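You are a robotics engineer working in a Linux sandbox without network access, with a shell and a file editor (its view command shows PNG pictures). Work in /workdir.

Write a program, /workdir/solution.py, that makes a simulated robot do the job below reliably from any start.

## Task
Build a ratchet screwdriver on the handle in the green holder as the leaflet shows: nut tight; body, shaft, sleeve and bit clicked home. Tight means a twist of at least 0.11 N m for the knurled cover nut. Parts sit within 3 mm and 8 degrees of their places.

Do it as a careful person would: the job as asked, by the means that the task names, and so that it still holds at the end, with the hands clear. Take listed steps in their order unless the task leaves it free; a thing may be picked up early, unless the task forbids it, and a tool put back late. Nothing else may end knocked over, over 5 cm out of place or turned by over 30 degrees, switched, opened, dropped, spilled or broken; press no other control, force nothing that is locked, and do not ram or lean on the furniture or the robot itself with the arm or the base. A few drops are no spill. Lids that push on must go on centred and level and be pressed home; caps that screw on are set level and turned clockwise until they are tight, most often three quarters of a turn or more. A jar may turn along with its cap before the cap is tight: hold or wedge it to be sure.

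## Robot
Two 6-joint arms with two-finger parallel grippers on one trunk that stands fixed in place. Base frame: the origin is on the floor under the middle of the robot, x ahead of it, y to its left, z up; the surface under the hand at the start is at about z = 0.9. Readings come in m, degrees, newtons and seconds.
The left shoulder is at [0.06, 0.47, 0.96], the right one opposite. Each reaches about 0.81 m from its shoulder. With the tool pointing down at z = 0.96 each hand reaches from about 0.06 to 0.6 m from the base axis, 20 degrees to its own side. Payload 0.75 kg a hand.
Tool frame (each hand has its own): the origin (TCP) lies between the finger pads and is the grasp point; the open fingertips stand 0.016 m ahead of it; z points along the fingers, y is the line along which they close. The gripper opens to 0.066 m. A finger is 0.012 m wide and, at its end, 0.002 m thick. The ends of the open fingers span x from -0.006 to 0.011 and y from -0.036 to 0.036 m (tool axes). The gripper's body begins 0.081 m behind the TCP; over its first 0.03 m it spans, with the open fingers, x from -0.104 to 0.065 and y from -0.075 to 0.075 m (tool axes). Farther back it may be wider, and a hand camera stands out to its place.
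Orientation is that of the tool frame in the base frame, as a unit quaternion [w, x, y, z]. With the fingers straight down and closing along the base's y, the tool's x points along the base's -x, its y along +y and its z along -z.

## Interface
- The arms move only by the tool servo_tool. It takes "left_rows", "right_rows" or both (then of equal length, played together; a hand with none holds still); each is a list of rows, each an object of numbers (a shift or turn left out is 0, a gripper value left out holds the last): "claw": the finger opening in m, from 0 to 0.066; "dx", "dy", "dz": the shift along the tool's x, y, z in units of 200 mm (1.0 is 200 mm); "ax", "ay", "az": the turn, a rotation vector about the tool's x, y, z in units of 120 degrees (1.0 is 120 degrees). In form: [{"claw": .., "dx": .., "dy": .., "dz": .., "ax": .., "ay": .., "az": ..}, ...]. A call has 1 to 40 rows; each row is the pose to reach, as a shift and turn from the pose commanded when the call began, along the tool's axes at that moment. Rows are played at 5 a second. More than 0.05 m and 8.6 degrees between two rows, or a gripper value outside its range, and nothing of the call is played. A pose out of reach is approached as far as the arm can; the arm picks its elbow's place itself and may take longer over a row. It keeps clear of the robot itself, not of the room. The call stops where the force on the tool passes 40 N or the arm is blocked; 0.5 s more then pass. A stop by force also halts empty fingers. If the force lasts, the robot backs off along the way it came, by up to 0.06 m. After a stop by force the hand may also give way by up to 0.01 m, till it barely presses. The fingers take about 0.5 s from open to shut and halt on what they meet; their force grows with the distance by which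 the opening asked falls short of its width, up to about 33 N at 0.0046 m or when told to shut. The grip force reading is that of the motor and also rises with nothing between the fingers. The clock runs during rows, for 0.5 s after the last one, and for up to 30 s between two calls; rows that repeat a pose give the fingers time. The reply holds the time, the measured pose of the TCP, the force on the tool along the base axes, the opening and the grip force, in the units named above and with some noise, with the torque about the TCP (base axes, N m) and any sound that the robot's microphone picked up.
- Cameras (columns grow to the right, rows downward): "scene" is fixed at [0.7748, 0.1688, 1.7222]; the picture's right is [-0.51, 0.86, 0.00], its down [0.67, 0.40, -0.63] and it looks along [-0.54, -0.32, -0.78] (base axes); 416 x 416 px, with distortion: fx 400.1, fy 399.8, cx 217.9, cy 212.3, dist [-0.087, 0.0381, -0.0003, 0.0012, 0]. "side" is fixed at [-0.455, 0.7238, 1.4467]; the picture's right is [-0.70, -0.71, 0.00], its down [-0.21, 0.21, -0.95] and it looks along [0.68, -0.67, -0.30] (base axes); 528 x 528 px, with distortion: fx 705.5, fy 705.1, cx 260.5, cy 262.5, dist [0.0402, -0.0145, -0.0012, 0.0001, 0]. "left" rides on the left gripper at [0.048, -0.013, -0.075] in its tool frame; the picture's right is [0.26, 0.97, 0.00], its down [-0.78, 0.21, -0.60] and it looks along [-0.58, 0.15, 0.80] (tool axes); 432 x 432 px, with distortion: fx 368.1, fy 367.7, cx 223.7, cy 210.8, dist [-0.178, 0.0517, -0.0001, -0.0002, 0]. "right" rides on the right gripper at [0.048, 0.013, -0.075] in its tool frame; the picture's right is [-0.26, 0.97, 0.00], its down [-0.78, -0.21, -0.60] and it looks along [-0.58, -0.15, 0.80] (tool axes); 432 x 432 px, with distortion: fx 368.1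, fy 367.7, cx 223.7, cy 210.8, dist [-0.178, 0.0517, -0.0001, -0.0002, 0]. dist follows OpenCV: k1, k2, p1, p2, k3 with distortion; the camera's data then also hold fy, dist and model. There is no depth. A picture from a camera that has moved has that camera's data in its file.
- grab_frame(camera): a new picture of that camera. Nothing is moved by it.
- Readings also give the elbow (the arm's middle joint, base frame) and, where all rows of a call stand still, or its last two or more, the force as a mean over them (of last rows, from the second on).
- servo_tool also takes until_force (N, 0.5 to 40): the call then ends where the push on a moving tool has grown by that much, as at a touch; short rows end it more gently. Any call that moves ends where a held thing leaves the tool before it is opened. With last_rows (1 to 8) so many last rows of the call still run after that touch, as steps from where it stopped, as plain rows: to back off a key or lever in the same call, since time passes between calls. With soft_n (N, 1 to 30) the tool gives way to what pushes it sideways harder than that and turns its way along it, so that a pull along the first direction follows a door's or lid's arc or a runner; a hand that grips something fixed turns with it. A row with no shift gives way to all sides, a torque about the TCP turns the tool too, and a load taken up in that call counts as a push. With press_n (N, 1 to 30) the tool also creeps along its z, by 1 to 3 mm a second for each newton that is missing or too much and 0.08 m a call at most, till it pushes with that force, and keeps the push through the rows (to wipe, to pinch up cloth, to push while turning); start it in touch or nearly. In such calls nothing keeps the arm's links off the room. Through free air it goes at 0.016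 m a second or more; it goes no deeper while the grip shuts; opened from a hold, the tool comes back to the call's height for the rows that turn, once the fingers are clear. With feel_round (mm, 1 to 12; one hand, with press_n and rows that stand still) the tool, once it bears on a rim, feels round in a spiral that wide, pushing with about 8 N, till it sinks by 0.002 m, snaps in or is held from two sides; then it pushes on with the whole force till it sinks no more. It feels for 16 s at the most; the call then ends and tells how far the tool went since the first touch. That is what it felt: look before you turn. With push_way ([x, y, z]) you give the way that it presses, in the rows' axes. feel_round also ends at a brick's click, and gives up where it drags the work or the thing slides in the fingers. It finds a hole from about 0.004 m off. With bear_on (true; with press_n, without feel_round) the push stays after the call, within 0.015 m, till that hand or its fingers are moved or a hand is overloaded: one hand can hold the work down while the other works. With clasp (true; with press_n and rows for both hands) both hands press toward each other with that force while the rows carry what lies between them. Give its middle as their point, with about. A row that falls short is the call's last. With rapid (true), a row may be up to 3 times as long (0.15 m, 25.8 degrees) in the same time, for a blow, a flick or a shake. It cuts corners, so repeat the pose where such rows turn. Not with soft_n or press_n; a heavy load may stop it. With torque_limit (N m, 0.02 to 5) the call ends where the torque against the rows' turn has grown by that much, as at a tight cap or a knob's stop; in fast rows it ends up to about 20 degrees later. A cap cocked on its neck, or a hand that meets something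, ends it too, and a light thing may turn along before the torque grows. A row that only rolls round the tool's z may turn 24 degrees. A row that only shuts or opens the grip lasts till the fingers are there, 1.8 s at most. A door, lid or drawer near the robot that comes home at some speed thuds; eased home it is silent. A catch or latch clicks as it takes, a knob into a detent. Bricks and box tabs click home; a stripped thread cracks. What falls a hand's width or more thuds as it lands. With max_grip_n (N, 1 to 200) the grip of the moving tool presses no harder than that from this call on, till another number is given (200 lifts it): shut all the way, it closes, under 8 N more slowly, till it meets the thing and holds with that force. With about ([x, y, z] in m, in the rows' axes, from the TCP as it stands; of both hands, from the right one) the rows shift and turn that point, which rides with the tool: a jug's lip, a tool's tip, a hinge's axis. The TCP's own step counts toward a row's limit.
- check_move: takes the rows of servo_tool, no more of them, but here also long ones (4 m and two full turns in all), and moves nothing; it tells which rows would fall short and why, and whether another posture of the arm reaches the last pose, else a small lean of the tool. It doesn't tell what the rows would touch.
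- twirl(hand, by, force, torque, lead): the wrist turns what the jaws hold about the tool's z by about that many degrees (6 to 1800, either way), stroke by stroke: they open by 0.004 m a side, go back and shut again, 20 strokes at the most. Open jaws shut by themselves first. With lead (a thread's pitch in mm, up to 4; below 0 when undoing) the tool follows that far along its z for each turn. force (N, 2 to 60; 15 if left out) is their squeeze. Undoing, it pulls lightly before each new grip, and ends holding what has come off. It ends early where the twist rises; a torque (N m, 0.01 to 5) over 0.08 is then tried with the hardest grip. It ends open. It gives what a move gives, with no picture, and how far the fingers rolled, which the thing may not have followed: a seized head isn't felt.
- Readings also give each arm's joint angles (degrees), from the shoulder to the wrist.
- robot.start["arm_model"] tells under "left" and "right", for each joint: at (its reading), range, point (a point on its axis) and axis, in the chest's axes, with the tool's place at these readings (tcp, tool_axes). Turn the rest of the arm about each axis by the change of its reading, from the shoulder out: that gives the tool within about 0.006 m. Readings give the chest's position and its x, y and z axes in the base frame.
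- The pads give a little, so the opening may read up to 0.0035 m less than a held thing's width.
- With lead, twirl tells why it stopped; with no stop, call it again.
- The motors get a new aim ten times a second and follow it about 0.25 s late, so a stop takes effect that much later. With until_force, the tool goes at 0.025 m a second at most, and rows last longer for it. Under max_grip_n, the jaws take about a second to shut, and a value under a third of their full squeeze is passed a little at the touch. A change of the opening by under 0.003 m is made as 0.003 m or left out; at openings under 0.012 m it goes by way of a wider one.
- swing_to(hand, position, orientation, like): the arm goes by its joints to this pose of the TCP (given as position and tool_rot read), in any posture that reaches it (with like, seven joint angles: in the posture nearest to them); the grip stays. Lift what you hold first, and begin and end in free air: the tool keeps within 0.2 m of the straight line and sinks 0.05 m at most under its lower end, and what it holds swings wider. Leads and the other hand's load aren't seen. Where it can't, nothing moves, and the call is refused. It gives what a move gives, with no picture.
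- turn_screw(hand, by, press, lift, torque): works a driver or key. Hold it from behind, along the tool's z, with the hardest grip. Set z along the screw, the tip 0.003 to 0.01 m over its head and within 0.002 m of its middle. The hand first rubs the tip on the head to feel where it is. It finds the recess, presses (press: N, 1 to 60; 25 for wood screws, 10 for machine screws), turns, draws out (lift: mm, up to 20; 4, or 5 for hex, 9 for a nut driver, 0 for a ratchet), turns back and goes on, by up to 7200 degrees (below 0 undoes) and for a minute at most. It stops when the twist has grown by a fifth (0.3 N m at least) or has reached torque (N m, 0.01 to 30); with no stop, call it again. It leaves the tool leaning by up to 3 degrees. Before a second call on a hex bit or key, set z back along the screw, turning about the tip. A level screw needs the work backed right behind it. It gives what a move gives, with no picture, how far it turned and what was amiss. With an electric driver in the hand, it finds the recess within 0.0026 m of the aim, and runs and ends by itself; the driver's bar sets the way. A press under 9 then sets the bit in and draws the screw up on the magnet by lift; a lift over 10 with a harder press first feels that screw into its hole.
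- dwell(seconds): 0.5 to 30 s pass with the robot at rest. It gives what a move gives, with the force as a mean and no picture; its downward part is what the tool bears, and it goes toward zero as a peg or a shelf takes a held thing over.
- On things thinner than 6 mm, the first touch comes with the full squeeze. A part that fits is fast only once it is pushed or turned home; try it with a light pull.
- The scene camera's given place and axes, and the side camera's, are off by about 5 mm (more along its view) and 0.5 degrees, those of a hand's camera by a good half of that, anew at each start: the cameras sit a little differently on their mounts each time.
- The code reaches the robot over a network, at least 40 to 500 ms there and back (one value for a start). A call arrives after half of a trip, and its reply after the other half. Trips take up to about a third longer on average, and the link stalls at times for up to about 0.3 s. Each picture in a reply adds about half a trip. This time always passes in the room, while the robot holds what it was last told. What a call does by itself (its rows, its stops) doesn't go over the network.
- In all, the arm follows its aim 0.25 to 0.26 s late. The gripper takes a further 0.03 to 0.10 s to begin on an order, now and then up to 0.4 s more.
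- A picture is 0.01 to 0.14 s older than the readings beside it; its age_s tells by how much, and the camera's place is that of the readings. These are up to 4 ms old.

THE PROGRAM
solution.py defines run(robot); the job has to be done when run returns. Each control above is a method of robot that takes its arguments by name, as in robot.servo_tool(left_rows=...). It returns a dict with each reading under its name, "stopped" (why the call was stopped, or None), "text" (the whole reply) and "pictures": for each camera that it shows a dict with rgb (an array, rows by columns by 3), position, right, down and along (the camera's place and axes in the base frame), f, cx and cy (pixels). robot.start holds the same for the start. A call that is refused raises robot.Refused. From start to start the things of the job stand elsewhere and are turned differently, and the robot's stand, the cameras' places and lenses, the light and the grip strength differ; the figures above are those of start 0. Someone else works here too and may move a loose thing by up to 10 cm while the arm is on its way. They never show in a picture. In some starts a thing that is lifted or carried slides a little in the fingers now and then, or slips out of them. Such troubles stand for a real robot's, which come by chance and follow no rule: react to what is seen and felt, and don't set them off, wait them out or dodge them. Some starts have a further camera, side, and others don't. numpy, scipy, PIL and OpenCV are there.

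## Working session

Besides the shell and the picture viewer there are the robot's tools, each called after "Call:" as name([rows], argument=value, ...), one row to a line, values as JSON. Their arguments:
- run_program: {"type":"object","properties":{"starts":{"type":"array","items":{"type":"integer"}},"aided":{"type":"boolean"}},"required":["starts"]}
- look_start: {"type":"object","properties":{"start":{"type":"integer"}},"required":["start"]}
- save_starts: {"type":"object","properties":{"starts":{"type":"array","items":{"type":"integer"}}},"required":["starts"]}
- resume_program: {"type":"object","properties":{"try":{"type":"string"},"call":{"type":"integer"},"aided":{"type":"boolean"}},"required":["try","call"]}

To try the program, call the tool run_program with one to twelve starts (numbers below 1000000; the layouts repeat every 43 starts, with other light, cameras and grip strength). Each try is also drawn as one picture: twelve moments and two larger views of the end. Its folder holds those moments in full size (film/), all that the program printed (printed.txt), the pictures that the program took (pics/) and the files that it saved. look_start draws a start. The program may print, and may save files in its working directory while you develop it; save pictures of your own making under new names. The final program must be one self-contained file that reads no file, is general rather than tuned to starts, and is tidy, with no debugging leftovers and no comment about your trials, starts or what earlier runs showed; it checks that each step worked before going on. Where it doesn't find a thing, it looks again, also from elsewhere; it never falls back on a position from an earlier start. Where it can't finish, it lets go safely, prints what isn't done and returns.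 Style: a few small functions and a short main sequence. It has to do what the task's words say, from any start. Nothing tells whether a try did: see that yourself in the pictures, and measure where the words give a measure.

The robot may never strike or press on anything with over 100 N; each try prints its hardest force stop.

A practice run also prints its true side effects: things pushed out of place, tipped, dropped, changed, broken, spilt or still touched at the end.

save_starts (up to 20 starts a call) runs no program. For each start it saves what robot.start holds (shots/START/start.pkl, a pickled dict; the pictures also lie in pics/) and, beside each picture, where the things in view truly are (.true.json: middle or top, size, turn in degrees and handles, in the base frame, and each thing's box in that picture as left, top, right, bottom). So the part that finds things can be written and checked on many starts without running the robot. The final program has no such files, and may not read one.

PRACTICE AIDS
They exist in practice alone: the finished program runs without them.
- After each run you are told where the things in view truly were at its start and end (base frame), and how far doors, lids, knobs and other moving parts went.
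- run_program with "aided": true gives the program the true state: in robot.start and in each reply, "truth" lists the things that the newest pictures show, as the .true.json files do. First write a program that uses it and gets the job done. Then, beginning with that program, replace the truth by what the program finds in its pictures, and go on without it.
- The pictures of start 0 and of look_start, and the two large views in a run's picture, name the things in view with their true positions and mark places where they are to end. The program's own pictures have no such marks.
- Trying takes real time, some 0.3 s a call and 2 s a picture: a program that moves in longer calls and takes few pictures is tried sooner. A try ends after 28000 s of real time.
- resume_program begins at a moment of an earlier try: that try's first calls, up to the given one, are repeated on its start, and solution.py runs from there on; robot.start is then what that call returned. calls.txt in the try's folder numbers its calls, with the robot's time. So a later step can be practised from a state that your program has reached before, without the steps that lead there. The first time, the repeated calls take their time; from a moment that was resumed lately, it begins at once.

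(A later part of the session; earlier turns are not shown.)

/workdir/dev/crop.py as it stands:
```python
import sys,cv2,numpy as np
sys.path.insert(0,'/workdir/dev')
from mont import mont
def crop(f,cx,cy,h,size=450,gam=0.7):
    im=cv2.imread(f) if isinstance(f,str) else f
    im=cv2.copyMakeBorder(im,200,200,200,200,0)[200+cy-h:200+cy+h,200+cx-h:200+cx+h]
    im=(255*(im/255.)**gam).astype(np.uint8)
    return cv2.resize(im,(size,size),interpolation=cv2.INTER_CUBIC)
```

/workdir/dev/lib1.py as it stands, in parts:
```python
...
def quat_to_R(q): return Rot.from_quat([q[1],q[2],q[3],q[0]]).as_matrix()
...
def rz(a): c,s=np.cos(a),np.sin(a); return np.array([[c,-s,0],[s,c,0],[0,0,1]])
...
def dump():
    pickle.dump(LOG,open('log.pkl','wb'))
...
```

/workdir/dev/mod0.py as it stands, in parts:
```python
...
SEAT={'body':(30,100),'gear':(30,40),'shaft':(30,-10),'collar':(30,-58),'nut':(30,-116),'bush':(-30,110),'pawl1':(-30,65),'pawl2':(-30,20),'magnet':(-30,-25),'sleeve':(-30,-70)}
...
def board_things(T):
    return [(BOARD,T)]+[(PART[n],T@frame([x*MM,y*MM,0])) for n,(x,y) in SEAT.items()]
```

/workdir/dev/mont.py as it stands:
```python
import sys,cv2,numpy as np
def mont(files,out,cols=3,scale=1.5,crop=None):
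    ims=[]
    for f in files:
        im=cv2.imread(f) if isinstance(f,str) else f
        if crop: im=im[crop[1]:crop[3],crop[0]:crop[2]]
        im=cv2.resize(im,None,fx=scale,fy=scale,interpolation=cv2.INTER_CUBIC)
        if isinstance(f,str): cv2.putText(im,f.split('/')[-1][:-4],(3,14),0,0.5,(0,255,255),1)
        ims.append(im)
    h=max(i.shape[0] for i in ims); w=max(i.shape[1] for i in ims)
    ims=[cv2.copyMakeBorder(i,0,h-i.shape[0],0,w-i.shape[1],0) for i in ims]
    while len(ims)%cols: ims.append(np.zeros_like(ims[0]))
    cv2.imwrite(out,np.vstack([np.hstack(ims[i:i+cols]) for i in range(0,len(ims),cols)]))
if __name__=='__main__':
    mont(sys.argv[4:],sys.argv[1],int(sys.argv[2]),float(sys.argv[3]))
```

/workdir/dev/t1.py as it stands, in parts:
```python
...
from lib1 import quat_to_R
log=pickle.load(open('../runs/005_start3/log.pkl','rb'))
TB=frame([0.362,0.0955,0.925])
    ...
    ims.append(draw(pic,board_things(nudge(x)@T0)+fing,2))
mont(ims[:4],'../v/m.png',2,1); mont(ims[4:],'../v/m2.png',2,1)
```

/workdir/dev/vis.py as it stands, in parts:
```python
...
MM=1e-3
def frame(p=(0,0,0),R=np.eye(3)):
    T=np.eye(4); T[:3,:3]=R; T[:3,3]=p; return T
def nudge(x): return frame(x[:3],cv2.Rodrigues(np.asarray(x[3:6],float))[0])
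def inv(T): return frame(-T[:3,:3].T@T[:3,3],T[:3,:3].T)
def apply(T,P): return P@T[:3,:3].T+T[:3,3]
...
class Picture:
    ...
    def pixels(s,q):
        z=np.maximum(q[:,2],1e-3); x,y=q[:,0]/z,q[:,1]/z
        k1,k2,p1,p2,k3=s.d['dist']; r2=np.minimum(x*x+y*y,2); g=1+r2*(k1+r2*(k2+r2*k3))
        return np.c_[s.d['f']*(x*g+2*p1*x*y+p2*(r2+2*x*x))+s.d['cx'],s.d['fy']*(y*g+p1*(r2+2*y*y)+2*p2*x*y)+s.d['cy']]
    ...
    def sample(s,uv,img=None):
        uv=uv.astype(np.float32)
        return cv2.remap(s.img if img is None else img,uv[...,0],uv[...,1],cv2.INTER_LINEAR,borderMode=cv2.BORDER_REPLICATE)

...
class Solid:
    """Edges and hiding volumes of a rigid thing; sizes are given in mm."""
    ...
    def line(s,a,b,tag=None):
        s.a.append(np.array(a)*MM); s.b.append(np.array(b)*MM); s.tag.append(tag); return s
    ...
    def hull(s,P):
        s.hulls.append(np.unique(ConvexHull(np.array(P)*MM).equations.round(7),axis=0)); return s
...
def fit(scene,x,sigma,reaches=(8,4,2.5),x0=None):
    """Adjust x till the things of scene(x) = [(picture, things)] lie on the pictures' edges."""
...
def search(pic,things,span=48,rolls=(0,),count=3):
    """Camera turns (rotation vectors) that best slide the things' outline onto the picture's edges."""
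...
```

View /workdir/v/m.png

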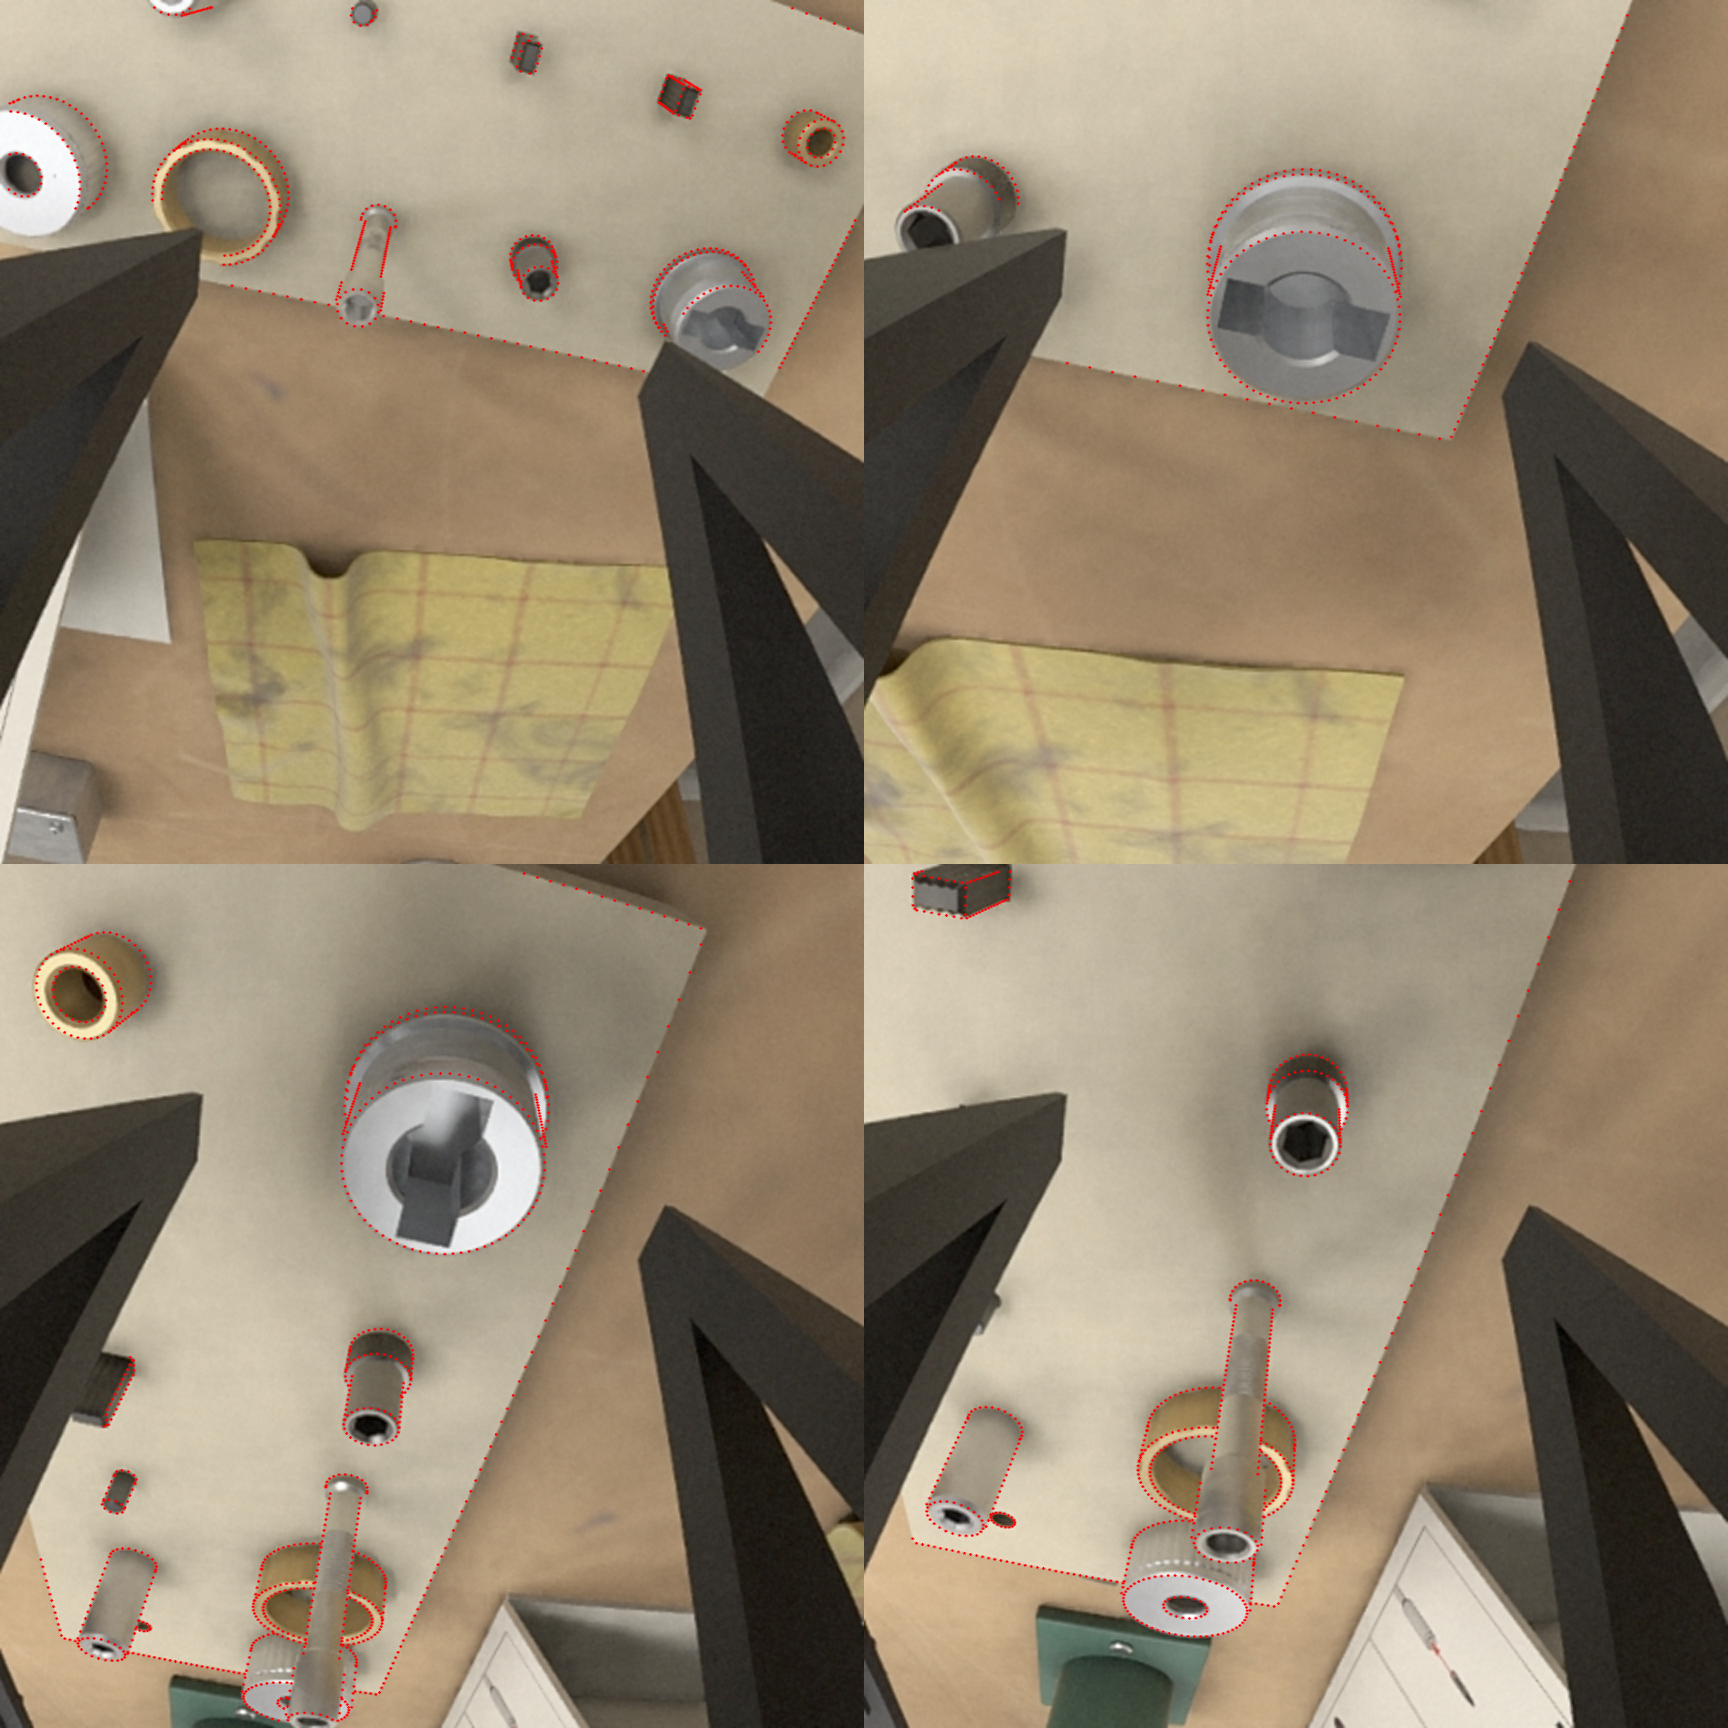

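```bash
cd /workdir/dev && cat > t2.py <<'E'
import pickle,sys,time
from mod0 import *
from lib1 import quat_to_R,ik,fk
FING=Solid().hull([(x,y,z) for x,z in ((-7,17),(7,17),(-12,-70),(20,-70)) for y in (0,3 if z>0 else 40)]); FING.margin=1*MM
out=[]
for s,B,yaw in ((3,(.362,.0955),0),(6,(.422,.068),-4),(9,(.428,.075),-7.2)):
    log=pickle.load(open(f'../runs/005_start{s}/log.pkl','rb'))
    TB=frame([*B,0.925],rz(np.radians(yaw)))
    for i,(tag,r) in enumerate(log):
        if tag[0]!='board': continue
        side=r['side']; pic=Picture(r['pictures'][side])
        tool=frame(r[side+'_position'],quat_to_R(r[side+'_tool_rot'])); X=inv(pic.read)@tool; w=r[side+'_gripper_width']
        fing=[(FING,X@frame([0,w/2,0])),(FING,X@frame([0,-w/2,0],np.diag([1,-1,1])))]
        T0=inv(pic.read)@TB
        c=search(pic,board_things(T0)+fing,48,(-4,0,4))
        best=[]
        for sc,turn in c:
            x,info=fit(lambda x:[(pic,board_things(nudge(x)@T0)+fing)],np.r_[0,0,0,turn],[.01]*3+[.06]*3,(12,8,4,2.5),x0=np.zeros(6))
            best.append((info['score'].mean(),x,info['cov']))
        sc,x,cov=max(best,key=lambda b:b[0])
        cam=TB@inv(nudge(x)@T0); tt=cam@X
        print(s,i,side,tag[1:],round(sc,2),((tt[:3,3]-tool[:3,3])*1000).round(1),Rot.from_matrix(tt[:3,:3]@tool[:3,:3].T).as_rotvec(degrees=True).round(2),np.degrees(np.sqrt(np.diag(cov))[3:]).round(2))
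        out.append(dict(s=s,i=i,side=side,cam=cam,read=pic.read,tool=tool,cov=cov,sc=sc,TB=TB,cmd=r['cmd'],pic=r['pictures'][side],w=w,X=X))
pickle.dump(out,open('fits.pkl','wb'))
E
python3 t2.py
```

```text
3 6 left (0, 0, 0.15, 0, 0) 0.64 [-4.   1.8  2.2] [-1.4   1.32 -1.71] [0.16 0.08 0.05]
3 7 left (0, 0, 0.15, -45, 0) 0.64 [-2.8  3.3  1.1] [-1.45  0.6  -1.72] [0.14 0.1  0.06]
3 8 left (0, 0, 0.15, -90, 10) 0.68 [0.1 1.8 2. ] [-1.46  0.29 -1.33] [0.09 0.08 0.08]
3 9 left (0.1, 0.03, 0.06, 0, 0) 0.52 [-5.3 -0.1  1.5] [-0.99  0.28 -0.86] [0.16 0.15 0.08]
3 10 left (0.1, 0.03, 0.05, -90, 0) 0.56 [0.2 1.4 2. ] [-1.25  0.47 -0.93] [0.04 0.06 0.04]
3 11 left (0.1, 0.03, 0.06, -45, 30) 0.5 [-2.3  2.9  1.7] [-0.18 -0.4   0.03] [0.15 0.14 0.11]
3 12 left (0.04, 0.03, 0.055, 0, 15) 0.59 [-5.4  0.7 -0.3] [-0.79  0.53 -0.88] [0.15 0.11 0.06]
3 13 left (0.04, 0.03, 0.055, -90, 0) 0.66 [0.1 1.7 1.8] [-1.37  0.55 -1.08] [0.05 0.06 0.04]
3 14 left (0.11, -0.03, 0.045, 0, 0) 0.6 [-4.7  0.4  2.1] [-1.74  1.4  -0.88] [0.16 0.13 0.09]
3 15 left (0.065, -0.03, 0.05, 0, 15) 0.58 [-5.1  1.2  0.8] [-1.14  1.53 -0.89] [0.09 0.09 0.06]
3 16 left (0.065, -0.03, 0.05, -90, 15) 0.64 [1.  1.1 1.5] [-1.47  0.07 -0.63] [0.04 0.05 0.05]
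3 17 left (0.02, -0.03, 0.05, 0, 0) 0.61 [-5.   0.6  2.2] [-1.42  1.34 -1.2 ] [0.11 0.09 0.05]
3 18 left (-0.025, -0.03, 0.04, -45, 15) 0.57 [-2.8  2.3  2. ] [-0.61  0.93 -0.83] [0.08 0.07 0.06]
3 19 left (-0.025, -0.03, 0.045, 0, 25) 0.57 [-5.3  1.5 -0. ] [-0.31  1.77 -0.78] [0.09 0.09 0.06]
3 20 left (-0.01, 0.03, 0.095, -45, 15) 0.58 [-2.8  2.6  0.9] [-1.12  0.26 -1.29] [0.11 0.1  0.06]
3 21 left (-0.01, 0.03, 0.095, 0, 35) 0.58 [-4.9  2.1 -1.2] [-0.53  1.57 -1.24] [0.12 0.11 0.06]
3 22 left (-0.058, 0.03, 0.06, -45, 20) 0.48 [-2.5  2.4  1.4] [-0.58  0.62 -0.88] [0.08 0.1  0.06]
3 23 left (-0.116, 0.03, 0.055, -50, 30) 0.53 [-1.   2.6  0.5] [-0.63  0.99 -1.56] [0.21 0.28 0.11]
3 24 left (-0.07, -0.03, 0.065, -50, 20) 0.59 [-2.2  2.4  2. ] [-0.48  0.94 -0.86] [0.09 0.07 0.07]
3 25 left (-0.115, -0.03, 0.04, -50, 20) 0.43 [-2.1  2.4  1.8] [-0.36  0.91 -1.03] [0.08 0.08 0.08]
3 26 left (-0.115, -0.03, 0.04, -90, 20) 0.7 [0.6 1.7 2.5] [-0.89  0.68 -1.09] [0.09 0.08 0.09]
3 27 left (0.05, 0, 0.09, -45, 45) 0.64 [-0.4  3.5  1.2] [-0.28  0.25 -0.09] [0.11 0.1  0.07]
3 28 left (-0.05, 0, 0.09, -45, 45) 0.55 [-0.3  3.3  0.6] [-0.2   0.68 -0.31] [0.12 0.17 0.11]
3 47 right (-0.09, 0, 0.14, 50, 30) 0.6 [ 0.2 -3.8  3. ] [0.45 1.91 0.39] [0.15 0.13 0.08]
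3 48 right (-0.115, -0.03, 0.04, 50, 0) 0.56 [-1.  -2.3  4.5] [1.06 2.57 0.63] [0.08 0.07 0.05]
3 49 right (-0.115, -0.03, 0.04, 50, 20) 0.57 [-0.4 -3.2  3.1] [0.71 2.09 0.12] [0.07 0.05 0.05]
3 50 right (-0.115, -0.03, 0.04, 0, 20) 0.5 [ 0.6 -3.   1.9] [0.32 2.19 0.05] [0.12 0.14 0.1 ]
3 51 right (-0.115, -0.03, 0.04, 90, 20) 0.61 [-0.5 -3.1  4.7] [1.4  2.22 0.5 ] [0.03 0.05 0.05]
3 52 right (-0.116, 0.03, 0.055, 50, 15) 0.56 [-0.3 -2.8  2.7] [1.21 1.96 0.59] [0.13 0.13 0.12]
3 53 right (-0.07, -0.03, 0.065, 50, 20) 0.51 [ 0.  -3.3  3.3] [0.58 2.28 0.26] [0.07 0.05 0.05]
3 54 right (-0.058, 0.03, 0.06, 50, 30) 0.48 [ 1.1 -4.3  1.9] [0.92 1.83 0.54] [0.08 0.11 0.06]
6 6 left (0, 0, 0.15, -90, 10) 0.68 [ 0.3 -1.6  0.8] [-0.28  0.61  2.49] [0.11 0.1  0.08]
6 7 left (0.1, 0.03, 0.06, 0, 0) 0.49 [0.6 2.2 0.5] [-0.06 -0.29  2.96] [0.13 0.12 0.06]
6 8 left (0.1, 0.03, 0.05, -90, 0) 0.51 [-0.6 -0.8  1. ] [-0.24  0.17  2.87] [0.05 0.07 0.04]
6 9 left (0.1, 0.03, 0.06, -45, 30) 0.48 [-0.3  2.3  1.7] [-1.24  0.49  2.69] [0.13 0.1  0.1 ]
6 10 left (0.04, 0.03, 0.055, 0, 15) 0.48 [1.2 2.9 0.8] [-1.31  0.39  2.67] [0.17 0.13 0.08]
6 11 left (0.04, 0.03, 0.055, -90, 0) 0.62 [ 0.1 -0.6  0.1] [-0.21  0.33  2.73] [0.06 0.05 0.04]
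6 12 left (0.11, -0.03, 0.045, 0, 0) 0.54 [0.7 2.2 0.8] [-0.39  0.56  2.98] [0.12 0.12 0.08]
6 13 left (0.065, -0.03, 0.05, 0, 15) 0.55 [0.6 2.7 0.7] [-1.08  0.56  2.77] [0.09 0.07 0.06]
6 14 left (0.065, -0.03, 0.05, -90, 15) 0.63 [-0.1 -0.9  0.9] [-0.31  1.    2.89] [0.04 0.05 0.05]
6 15 left (0.02, -0.03, 0.05, 0, 0) 0.56 [1.6 2.2 0.5] [-0.25  0.58  2.65] [0.1  0.07 0.05]
6 16 left (-0.025, -0.03, 0.04, -45, 15) 0.55 [1.4 1.  0.4] [-0.47  1.01  2.74] [0.07 0.06 0.05]
6 17 left (-0.025, -0.03, 0.045, 0, 25) 0.54 [1.1 3.1 0.1] [-0.99  0.41  2.5 ] [0.08 0.08 0.05]
6 18 left (-0.01, 0.03, 0.095, -45, 15) 0.51 [1.9 0.5 0.8] [-0.54  0.92  2.49] [0.11 0.08 0.06]
6 19 left (-0.01, 0.03, 0.095, 0, 35) 0.55 [0.3 2.7 0.3] [-1.59  0.37  1.9 ] [0.12 0.09 0.05]
6 20 left (-0.058, 0.03, 0.06, -45, 20) 0.42 [1.7 0.9 0.3] [-0.59  0.82  2.52] [0.14 0.11 0.08]
6 21 left (-0.116, 0.03, 0.055, -50, 30) 0.54 [ 2.5  0.5 -0.3] [-0.75  1.25  2.47] [0.16 0.22 0.1 ]
6 22 left (-0.07, -0.03, 0.065, -50, 20) 0.5 [ 1.9  1.1 -0.2] [-0.77  0.96  2.38] [0.07 0.07 0.07]
6 23 left (-0.115, -0.03, 0.04, -50, 20) 0.49 [1.4 2.  1.3] [-0.54  1.78  2.14] [0.07 0.09 0.08]
6 24 left (-0.115, -0.03, 0.04, -90, 20) 0.65 [ 1.  -0.3  0.2] [-0.48  0.98  2.68] [0.09 0.1  0.09]
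6 25 left (0.05, 0, 0.09, -45, 45) 0.6 [1.4 2.3 1.1] [-1.43  1.5   2.11] [0.12 0.09 0.06]
6 26 left (-0.05, 0, 0.09, -45, 45) 0.53 [1.7 2.1 0.9] [-1.17  1.85  2.09] [0.13 0.18 0.11]
6 45 right (-0.09, 0, 0.14, 50, 30) 0.61 [3.3 1.4 1.6] [ 1.84  1.46 -1.94] [0.14 0.12 0.07]
6 46 right (-0.115, -0.03, 0.04, 50, 0) 0.56 [ 1.3  1.4 -0.2] [ 1.17  1.26 -2.38] [0.07 0.07 0.04]
6 47 right (-0.115, -0.03, 0.04, 50, 20) 0.55 [2.  1.  1.1] [ 1.56  1.42 -2.66] [0.07 0.06 0.06]
6 48 right (-0.115, -0.03, 0.04, 0, 20) 0.46 [ 0.8 -0.4 -0.4] [ 1.36  2.35 -2.5 ] [0.1  0.12 0.1 ]
6 49 right (-0.115, -0.03, 0.04, 90, 20) 0.62 [2.9 3.7 0.7] [ 1.53  0.75 -2.59] [0.03 0.05 0.05]
6 50 right (-0.116, 0.03, 0.055, 50, 15) 0.57 [ 3.5  1.6 -0.9] [ 1.92  0.93 -2.1 ] [0.12 0.11 0.11]
6 51 right (-0.07, -0.03, 0.065, 50, 20) 0.46 [2.4 2.2 0.5] [ 1.39  1.36 -2.53] [0.06 0.05 0.05]
6 52 right (-0.058, 0.03, 0.06, 50, 30) 0.55 [3.8 0.7 0.6] [ 2.15  1.08 -1.89] [0.1  0.12 0.07]
9 6 left (0, 0, 0.15, -90, 10) 0.69 [-1.7 -1.9  0.1] [-1.86  0.38 -0.62] [0.11 0.1  0.09]
9 7 left (0.1, 0.03, 0.06, 0, 0) 0.52 [-4.  -0.1 -0.8] [-1.82 -0.24  0.19] [0.13 0.13 0.06]
9 8 left (0.1, 0.03, 0.05, -90, 0) 0.55 [-1.1 -2.3 -0.2] [-1.68  0.8  -0.01] [0.04 0.06 0.04]
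9 9 left (0.1, 0.03, 0.06, -45, 30) 0.52 [-0.6  0.3  1.6] [-1.7  -0.65  0.59] [0.13 0.09 0.1 ]
9 10 left (0.04, 0.03, 0.055, 0, 15) 0.47 [-2.5  0.4 -1.3] [-2.04  0.65  0.47] [0.17 0.12 0.08]
9 11 left (0.04, 0.03, 0.055, -90, 0) 0.66 [-1.3 -1.9 -0.7] [-1.9   0.6  -0.21] [0.06 0.06 0.05]
9 12 left (0.11, -0.03, 0.045, 0, 0) 0.58 [-3.5 -0.6 -0.1] [-2.55  0.83  0.25] [0.14 0.12 0.08]
9 13 left (0.065, -0.03, 0.05, 0, 15) 0.58 [-3.6 -0.3 -0.9] [-2.12  0.92  0.12] [0.09 0.08 0.06]
9 14 left (0.065, -0.03, 0.05, -90, 15) 0.68 [-0.1 -3.7  0.9] [-1.88  0.41  0.34] [0.04 0.05 0.05]
9 15 left (0.02, -0.03, 0.05, 0, 0) 0.59 [-3.4 -0.6  0. ] [-2.17  0.97 -0.09] [0.11 0.08 0.05]
9 16 left (-0.025, -0.03, 0.04, -45, 15) 0.56 [-1.2 -1.5  0.4] [-1.68  1.01  0.11] [0.07 0.06 0.05]
9 17 left (-0.025, -0.03, 0.045, 0, 25) 0.52 [-3.   0.4 -1.5] [-1.54  1.14 -0.14] [0.08 0.08 0.05]
9 18 left (-0.01, 0.03, 0.095, -45, 15) 0.55 [-1.1 -0.7  0.2] [-1.89  0.77 -0.44] [0.11 0.07 0.06]
9 19 left (-0.01, 0.03, 0.095, 0, 35) 0.58 [-3.   1.2 -1.3] [-1.6   1.02 -0.58] [0.12 0.09 0.05]
9 20 left (-0.058, 0.03, 0.06, -45, 20) 0.37 [-2.  -0.2  0.1] [-1.25  0.55  0.18] [0.12 0.1  0.07]
9 21 left (-0.116, 0.03, 0.055, -50, 30) 0.55 [ 0.6 -1.3  0.6] [-1.59  0.7  -0.13] [0.15 0.2  0.09]
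9 22 left (-0.07, -0.03, 0.065, -50, 20) 0.45 [ 0.4 -0.3 -0.4] [-2.73  0.86 -0.87] [0.07 0.07 0.07]
9 23 left (-0.115, -0.03, 0.04, -50, 20) 0.52 [-2.4  1.7  2.9] [-2.34  2.33 -1.27] [0.06 0.09 0.08]
9 24 left (-0.115, -0.03, 0.04, -90, 20) 0.47 [-0.  -0.4  3.9] [-1.69  0.21  0.79] [0.07 0.12 0.1 ]
9 25 left (0.05, 0, 0.09, -45, 45) 0.53 [1.9 0.6 2.9] [-1.31  0.57  0.5 ] [0.12 0.11 0.07]
9 26 left (-0.05, 0, 0.09, -45, 45) 0.43 [ 5.2 -2.6  1.4] [-0.6   1.17 -1.42] [0.16 0.28 0.15]
9 45 right (-0.09, 0, 0.14, 50, 30) 0.53 [ 0.6 -0.6  4.9] [ 0.99 -0.38  2.06] [0.13 0.1  0.08]
9 46 right (-0.115, -0.03, 0.04, 50, 0) 0.45 [-0.3  0.4  3.9] [1.72 0.73 2.29] [0.08 0.07 0.05]
9 47 right (-0.115, -0.03, 0.04, 50, 20) 0.39 [-2.6 -1.   7.9] [1.06 1.29 1.36] [0.07 0.06 0.06]
9 48 right (-0.115, -0.03, 0.04, 0, 20) 0.49 [-3.3  0.5  3.3] [1.27 1.43 2.3 ] [0.16 0.12 0.1 ]
9 49 right (-0.115, -0.03, 0.04, 90, 20) 0.51 [2.3 1.3 4.4] [ 1.7  -0.89  1.81] [0.03 0.06 0.06]
9 50 right (-0.116, 0.03, 0.055, 50, 15) 0.5 [0.6 0.1 3.2] [ 1.57 -0.25  2.34] [0.1  0.11 0.09]
9 51 right (-0.07, -0.03, 0.065, 50, 20) 0.45 [-0.  -0.3  4.5] [1.4  0.33 2.21] [0.06 0.05 0.06]
9 52 right (-0.058, 0.03, 0.06, 50, 30) 0.35 [ 0.7 -1.2  5.3] [0.71 0.45 1.4 ] [0.11 0.11 0.08]
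```

```bash
cd /workdir/dev && cat > prof.py <<'E'
import pickle
from mod0 import *
def profile(views,rmax,z0,z1,px=0.1):
    """views: (pic, T_cam_part, other things). ring evidence and silhouette evidence over r,z"""
    R,Z=np.meshgrid(np.arange(px,rmax,px)*MM,np.arange(z1,z0,-px)*MM)
    ring=np.zeros(R.shape); sil=np.zeros(R.shape); far=np.zeros(R.shape); n1=1e-9;n2=1e-9
    for pic,T in views:
        eye=inv(T)[:3,3]; az=np.arctan2(eye[1],eye[0]); d=np.hypot(*eye[:2])
        def grad(a,tangent):
            P=np.c_[(R*np.cos(a)).ravel(),(R*np.sin(a)).ravel(),Z.ravel()]
            D=np.c_[(-np.sin(a)+0*R).ravel(),(np.cos(a)+0*R).ravel(),0*R.ravel()] if tangent else np.array([0,0,1.])
            uv=pic.pixels(apply(T,P)); t=pic.pixels(apply(T,P+D*1e-4))-uv; t/=np.linalg.norm(t,axis=1,keepdims=True); n=t[:,::-1]*[1,-1]
            g=pic.sample((uv+n*.5).reshape(*R.shape,2))-pic.sample((uv-n*.5).reshape(*R.shape,2))
            g=np.linalg.norm(g,axis=2); return g/(g+0.15)
        for a in np.radians(np.arange(-80,81,20)): ring+=grad(az+a,True); far+=grad(az+a+np.pi,True); n1+=1
        if d>rmax*MM*1.3:
            for sg in (1,-1): sil+=grad(az+sg*np.arccos(R/d),False); n2+=1
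    return ring/n1,far/n1,sil/n2
def show(maps,rmax,z0,z1,title,px=0.1,k=2):
    ims=[]
    for m in maps:
        im=cv2.applyColorMap(np.clip(m/max(m.max(),1e-6)*255,0,255).astype(np.uint8),cv2.COLORMAP_INFERNO)
        im=cv2.resize(im,None,fx=k,fy=k,interpolation=cv2.INTER_LINEAR)
        for z in range(int(z0),int(z1)+1):
            y=int((z1-z)/px*k+k/2); cv2.line(im,(0,y),(8 if z%2 else 14,y),(255,255,255))
            if z%2==0: cv2.putText(im,str(z),(16,y+4),0,.35,(255,255,255))
        for r in range(1,int(rmax)+1):
            x=int((r-px)/px*k+k/2); cv2.line(im,(x,0),(x,6),(255,255,255)); im[::6,x:x+1]=(160,160,160)
            if r%2==0: cv2.putText(im,str(r),(x-6,18),0,.35,(255,255,255))
        ims.append(im)
    im=np.hstack(ims); cv2.putText(im,title,(30,40),0,.6,(0,255,0)); return im
if __name__=='__main__':
    from mont import mont
    F=[f for f in pickle.load(open('fits.pkl','rb')) if f['s'] in(3,6) and f['side']=='left']
    out={}
    for name,rmax,z1 in (('body',19,26),('collar',21,15),('nut',21,20),('gear',9,24),('shaft',7,64),('bush',9,14),('sleeve',9,32),('magnet',5,12)):
        views=[]
        for f in F:
            pic=Picture(f['pic']); T=inv(f['cam'])@f['TB']@frame([SEAT[name][0]*MM,SEAT[name][1]*MM,0])
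            q=apply(T,np.array([[0,0,0],[0,0,z1*MM]])); uv=pic.pixels(q)
            if q[0,2]<0.16 and q[0,2]>0 and (uv[:,0]>110).all() and (uv[:,0]<320).all() and (uv[:,1]>20).all() and (uv[:,1]<410).all(): views.append((pic,T))
        print(name,len(views))
        out[name]=show(profile(views,rmax,-2,z1),rmax,-2,z1,name)
    mont([out[k] for k in('body','collar','nut')],'../v/m.png',1,1)
    a=[out[k] for k in('gear','bush','sleeve','magnet')]
    mont(a,'../v/m2.png',2,1); im=cv2.imread('../v/m2.png'); mont([im,out['shaft']],'../v/m2.png',2,1)
E
python3 prof.py
```

```text
body 7
collar 4
nut 4
gear 6
shaft 3
bush 2
sleeve 2
magnet 4
```

View /workdir/v/m.png

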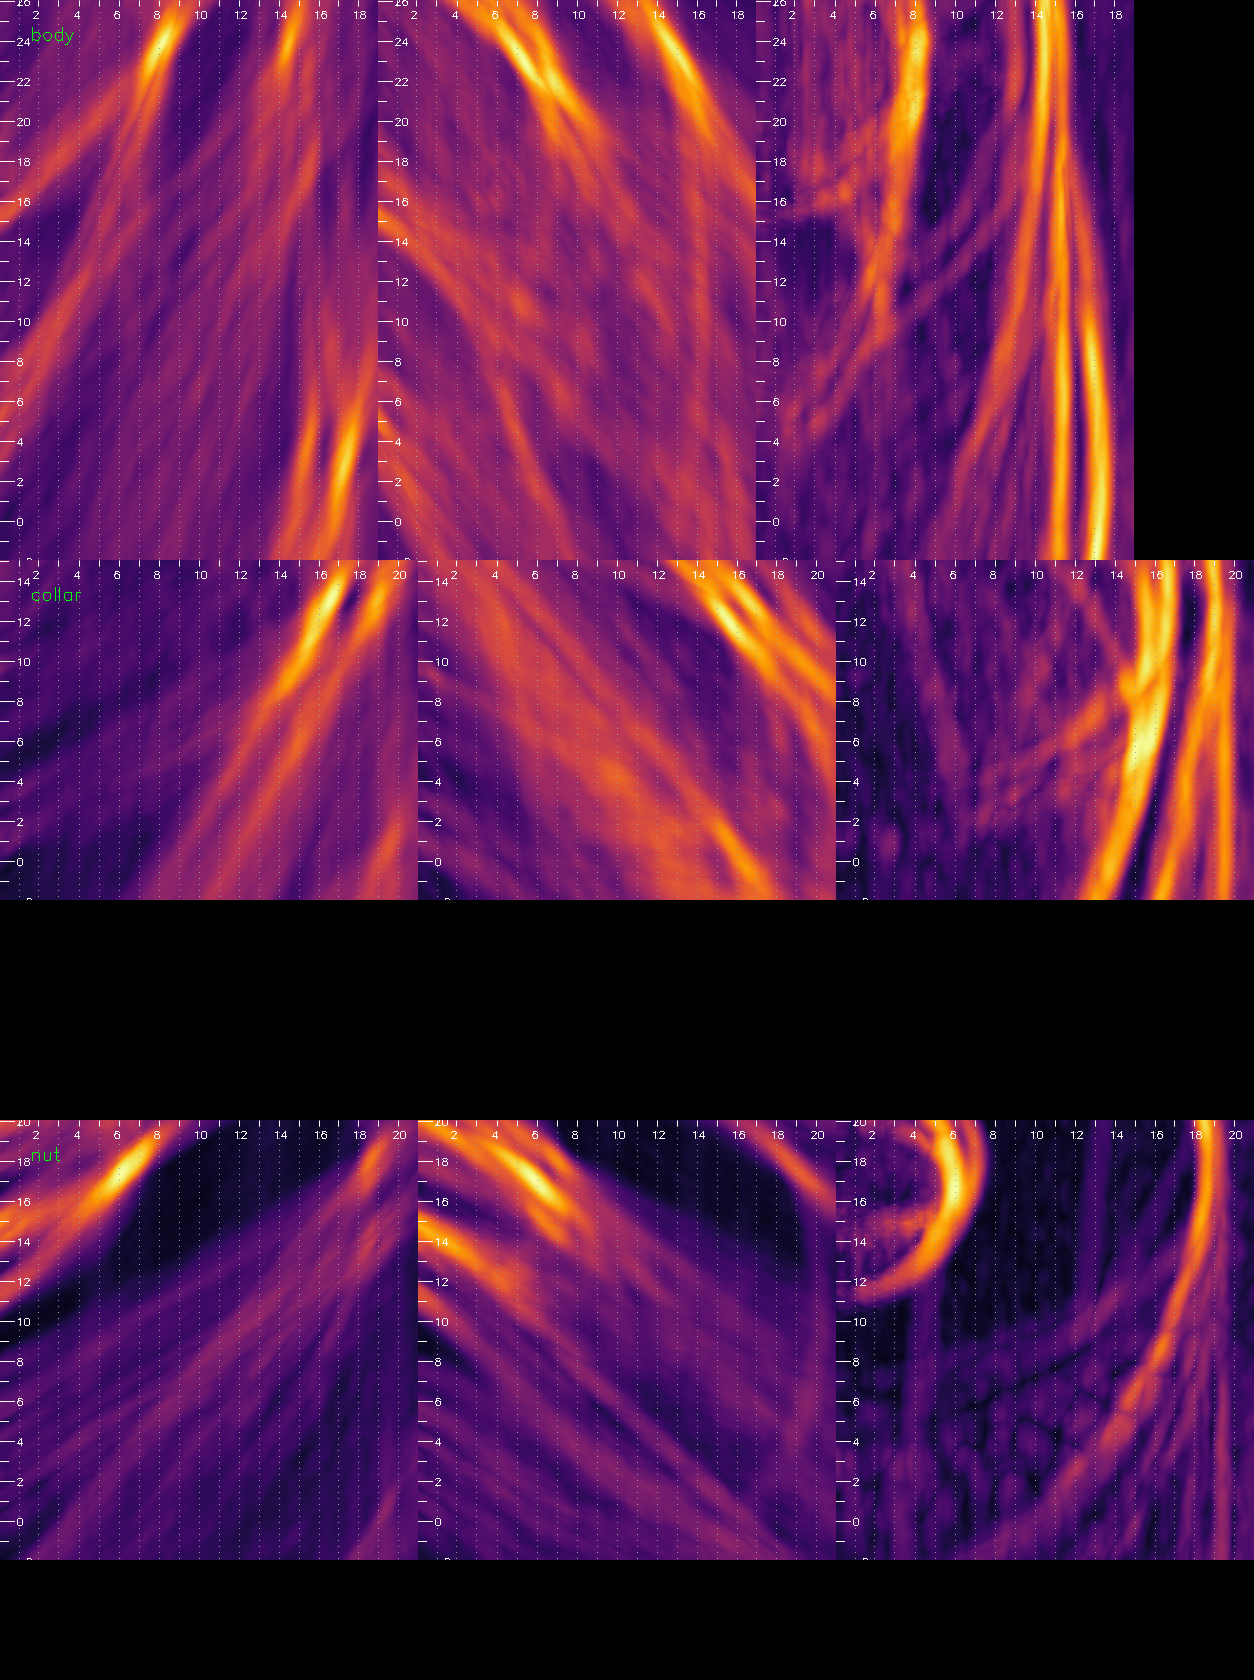

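View /workdir/v/m2.png

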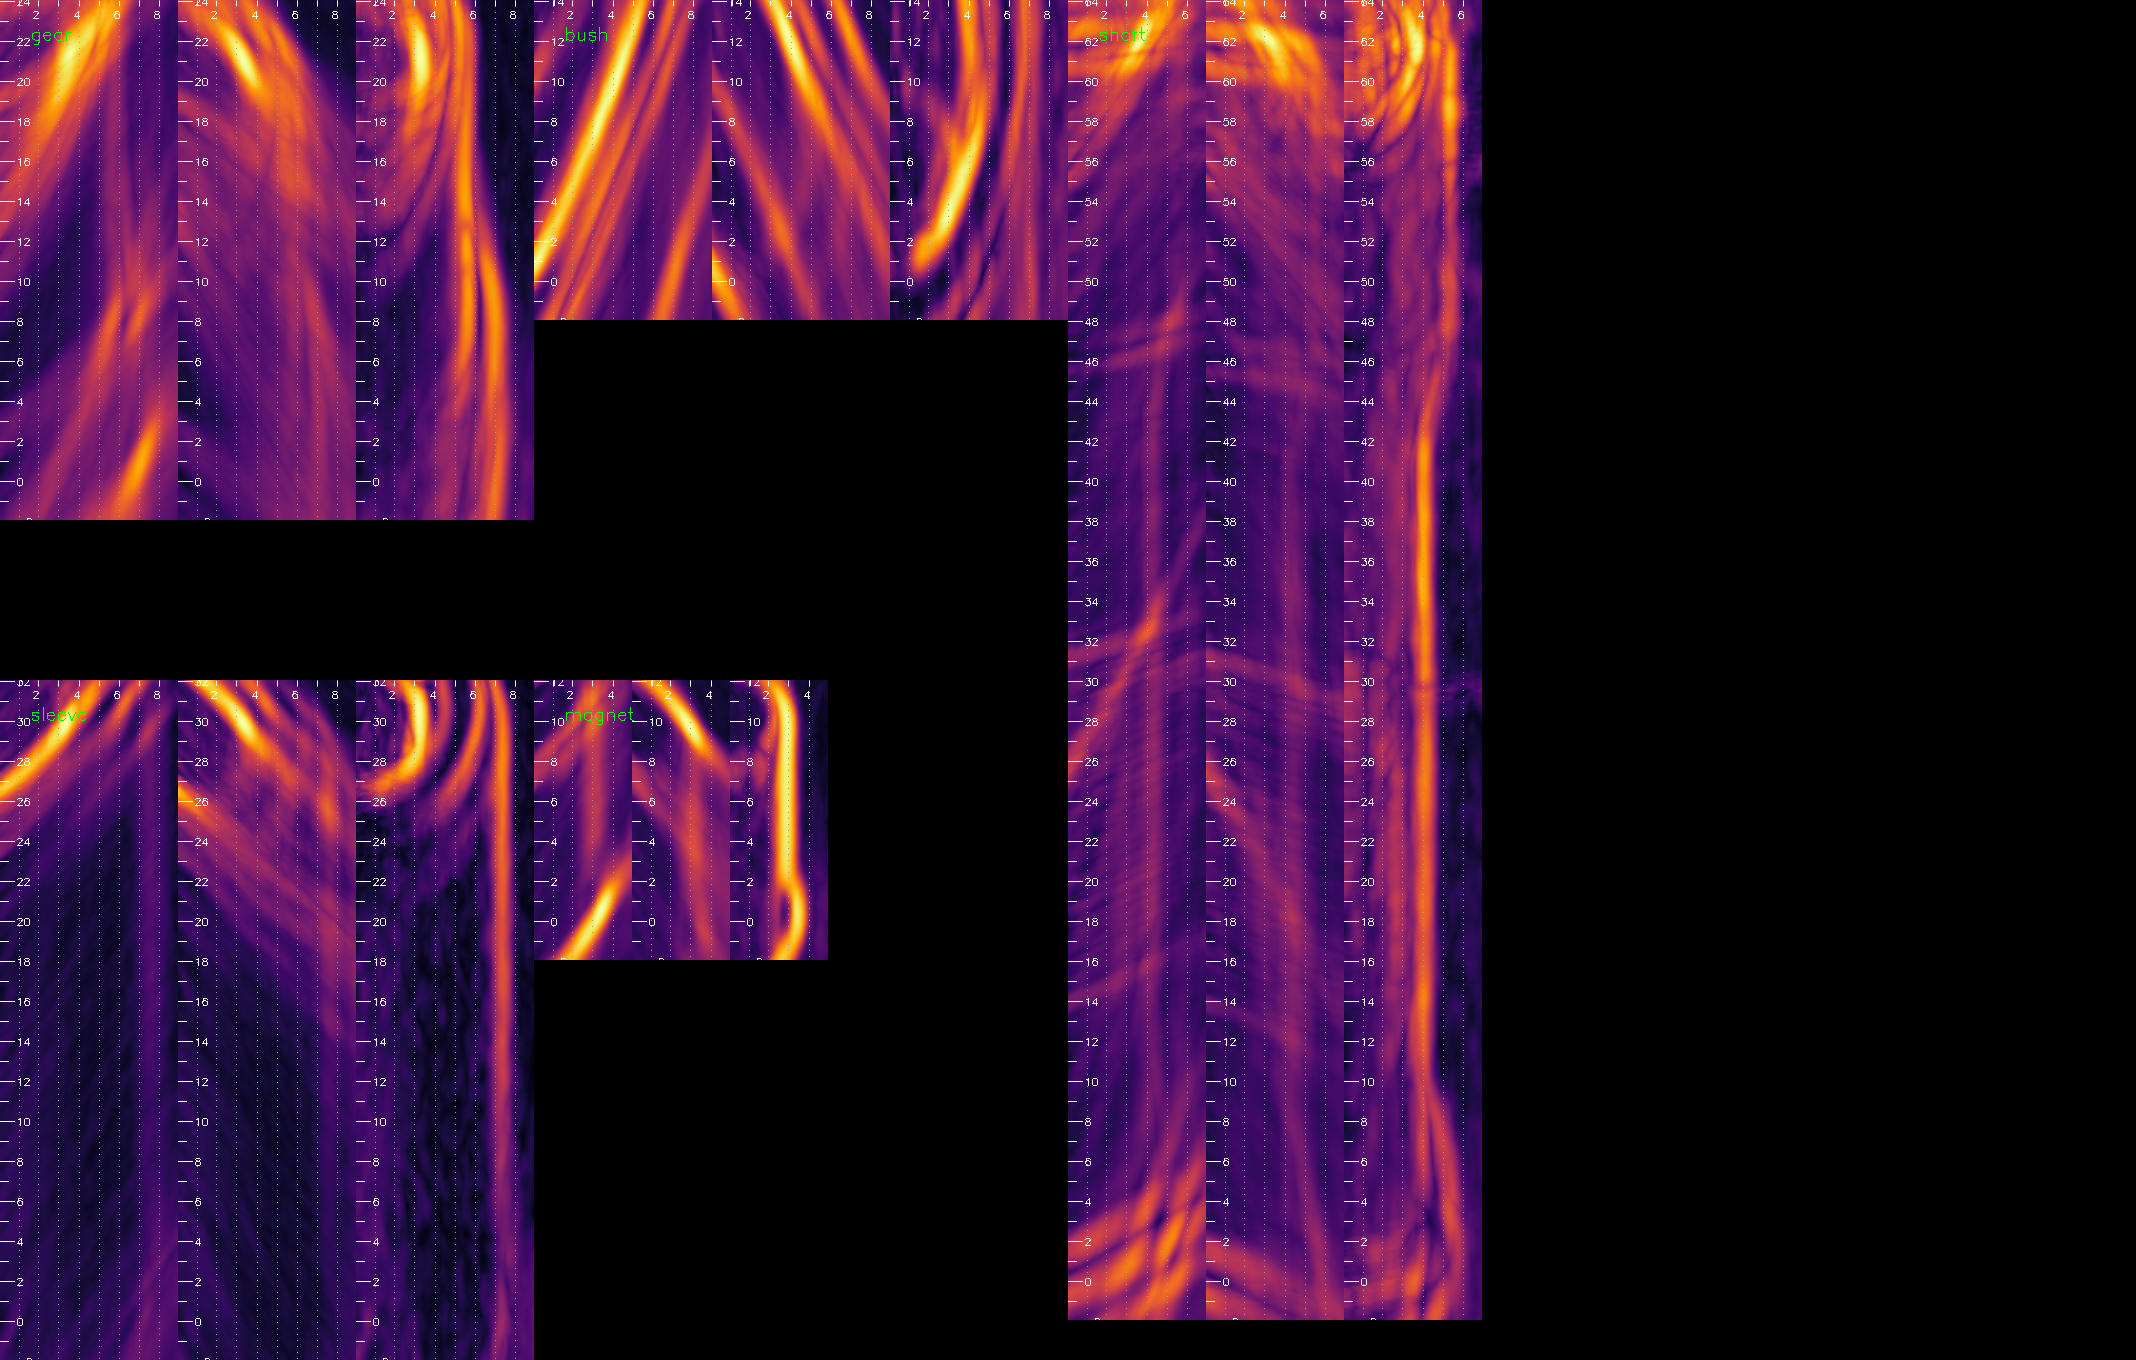

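```bash
cd /workdir/dev && python3 - <<'E'
import pickle
from crop import *
log=pickle.load(open('../runs/005_start3/log.pkl','rb'))
ims=[]
for tag,r in log:
    if tag[0]=='finger':
        print(tag,r[r['side']+'_gripper_width'],r[r['side']+'_grip_force'])
        if r['side']=='right' and tag[1] in(0.066,0.03,0.008,0.0):
            im=crop(r['pictures'][r['side']]['rgb'][...,::-1],216,216,216,864,0.45)
            for k in range(0,432,20):
                cv2.putText(im,str(k),(2*k-8,10),0,.3,(0,0,255)); cv2.putText(im,str(k),(0,2*k+3),0,.3,(0,0,255))
                for j in range(0,432,20): cv2.circle(im,(2*k,2*j),1,(0,0,255))
            ims.append(im)
mont(ims,'../v/m.png',2,1)
E
```

```text
('finger', 0.066) 0.066 0.1
('finger', 0.045) 0.0451 0.1
('finger', 0.03) 0.0299 0.1
('finger', 0.018) 0.018 0.1
('finger', 0.008) 0.008 0.0
('finger', 0.0) 0.0 26.1
('finger', 0.066) 0.066 0.1
('finger', 0.045) 0.0451 0.1
('finger', 0.03) 0.0299 0.1
('finger', 0.018) 0.018 0.0
('finger', 0.008) 0.008 0.2
('finger', 0.0) 0.0 25.7
```

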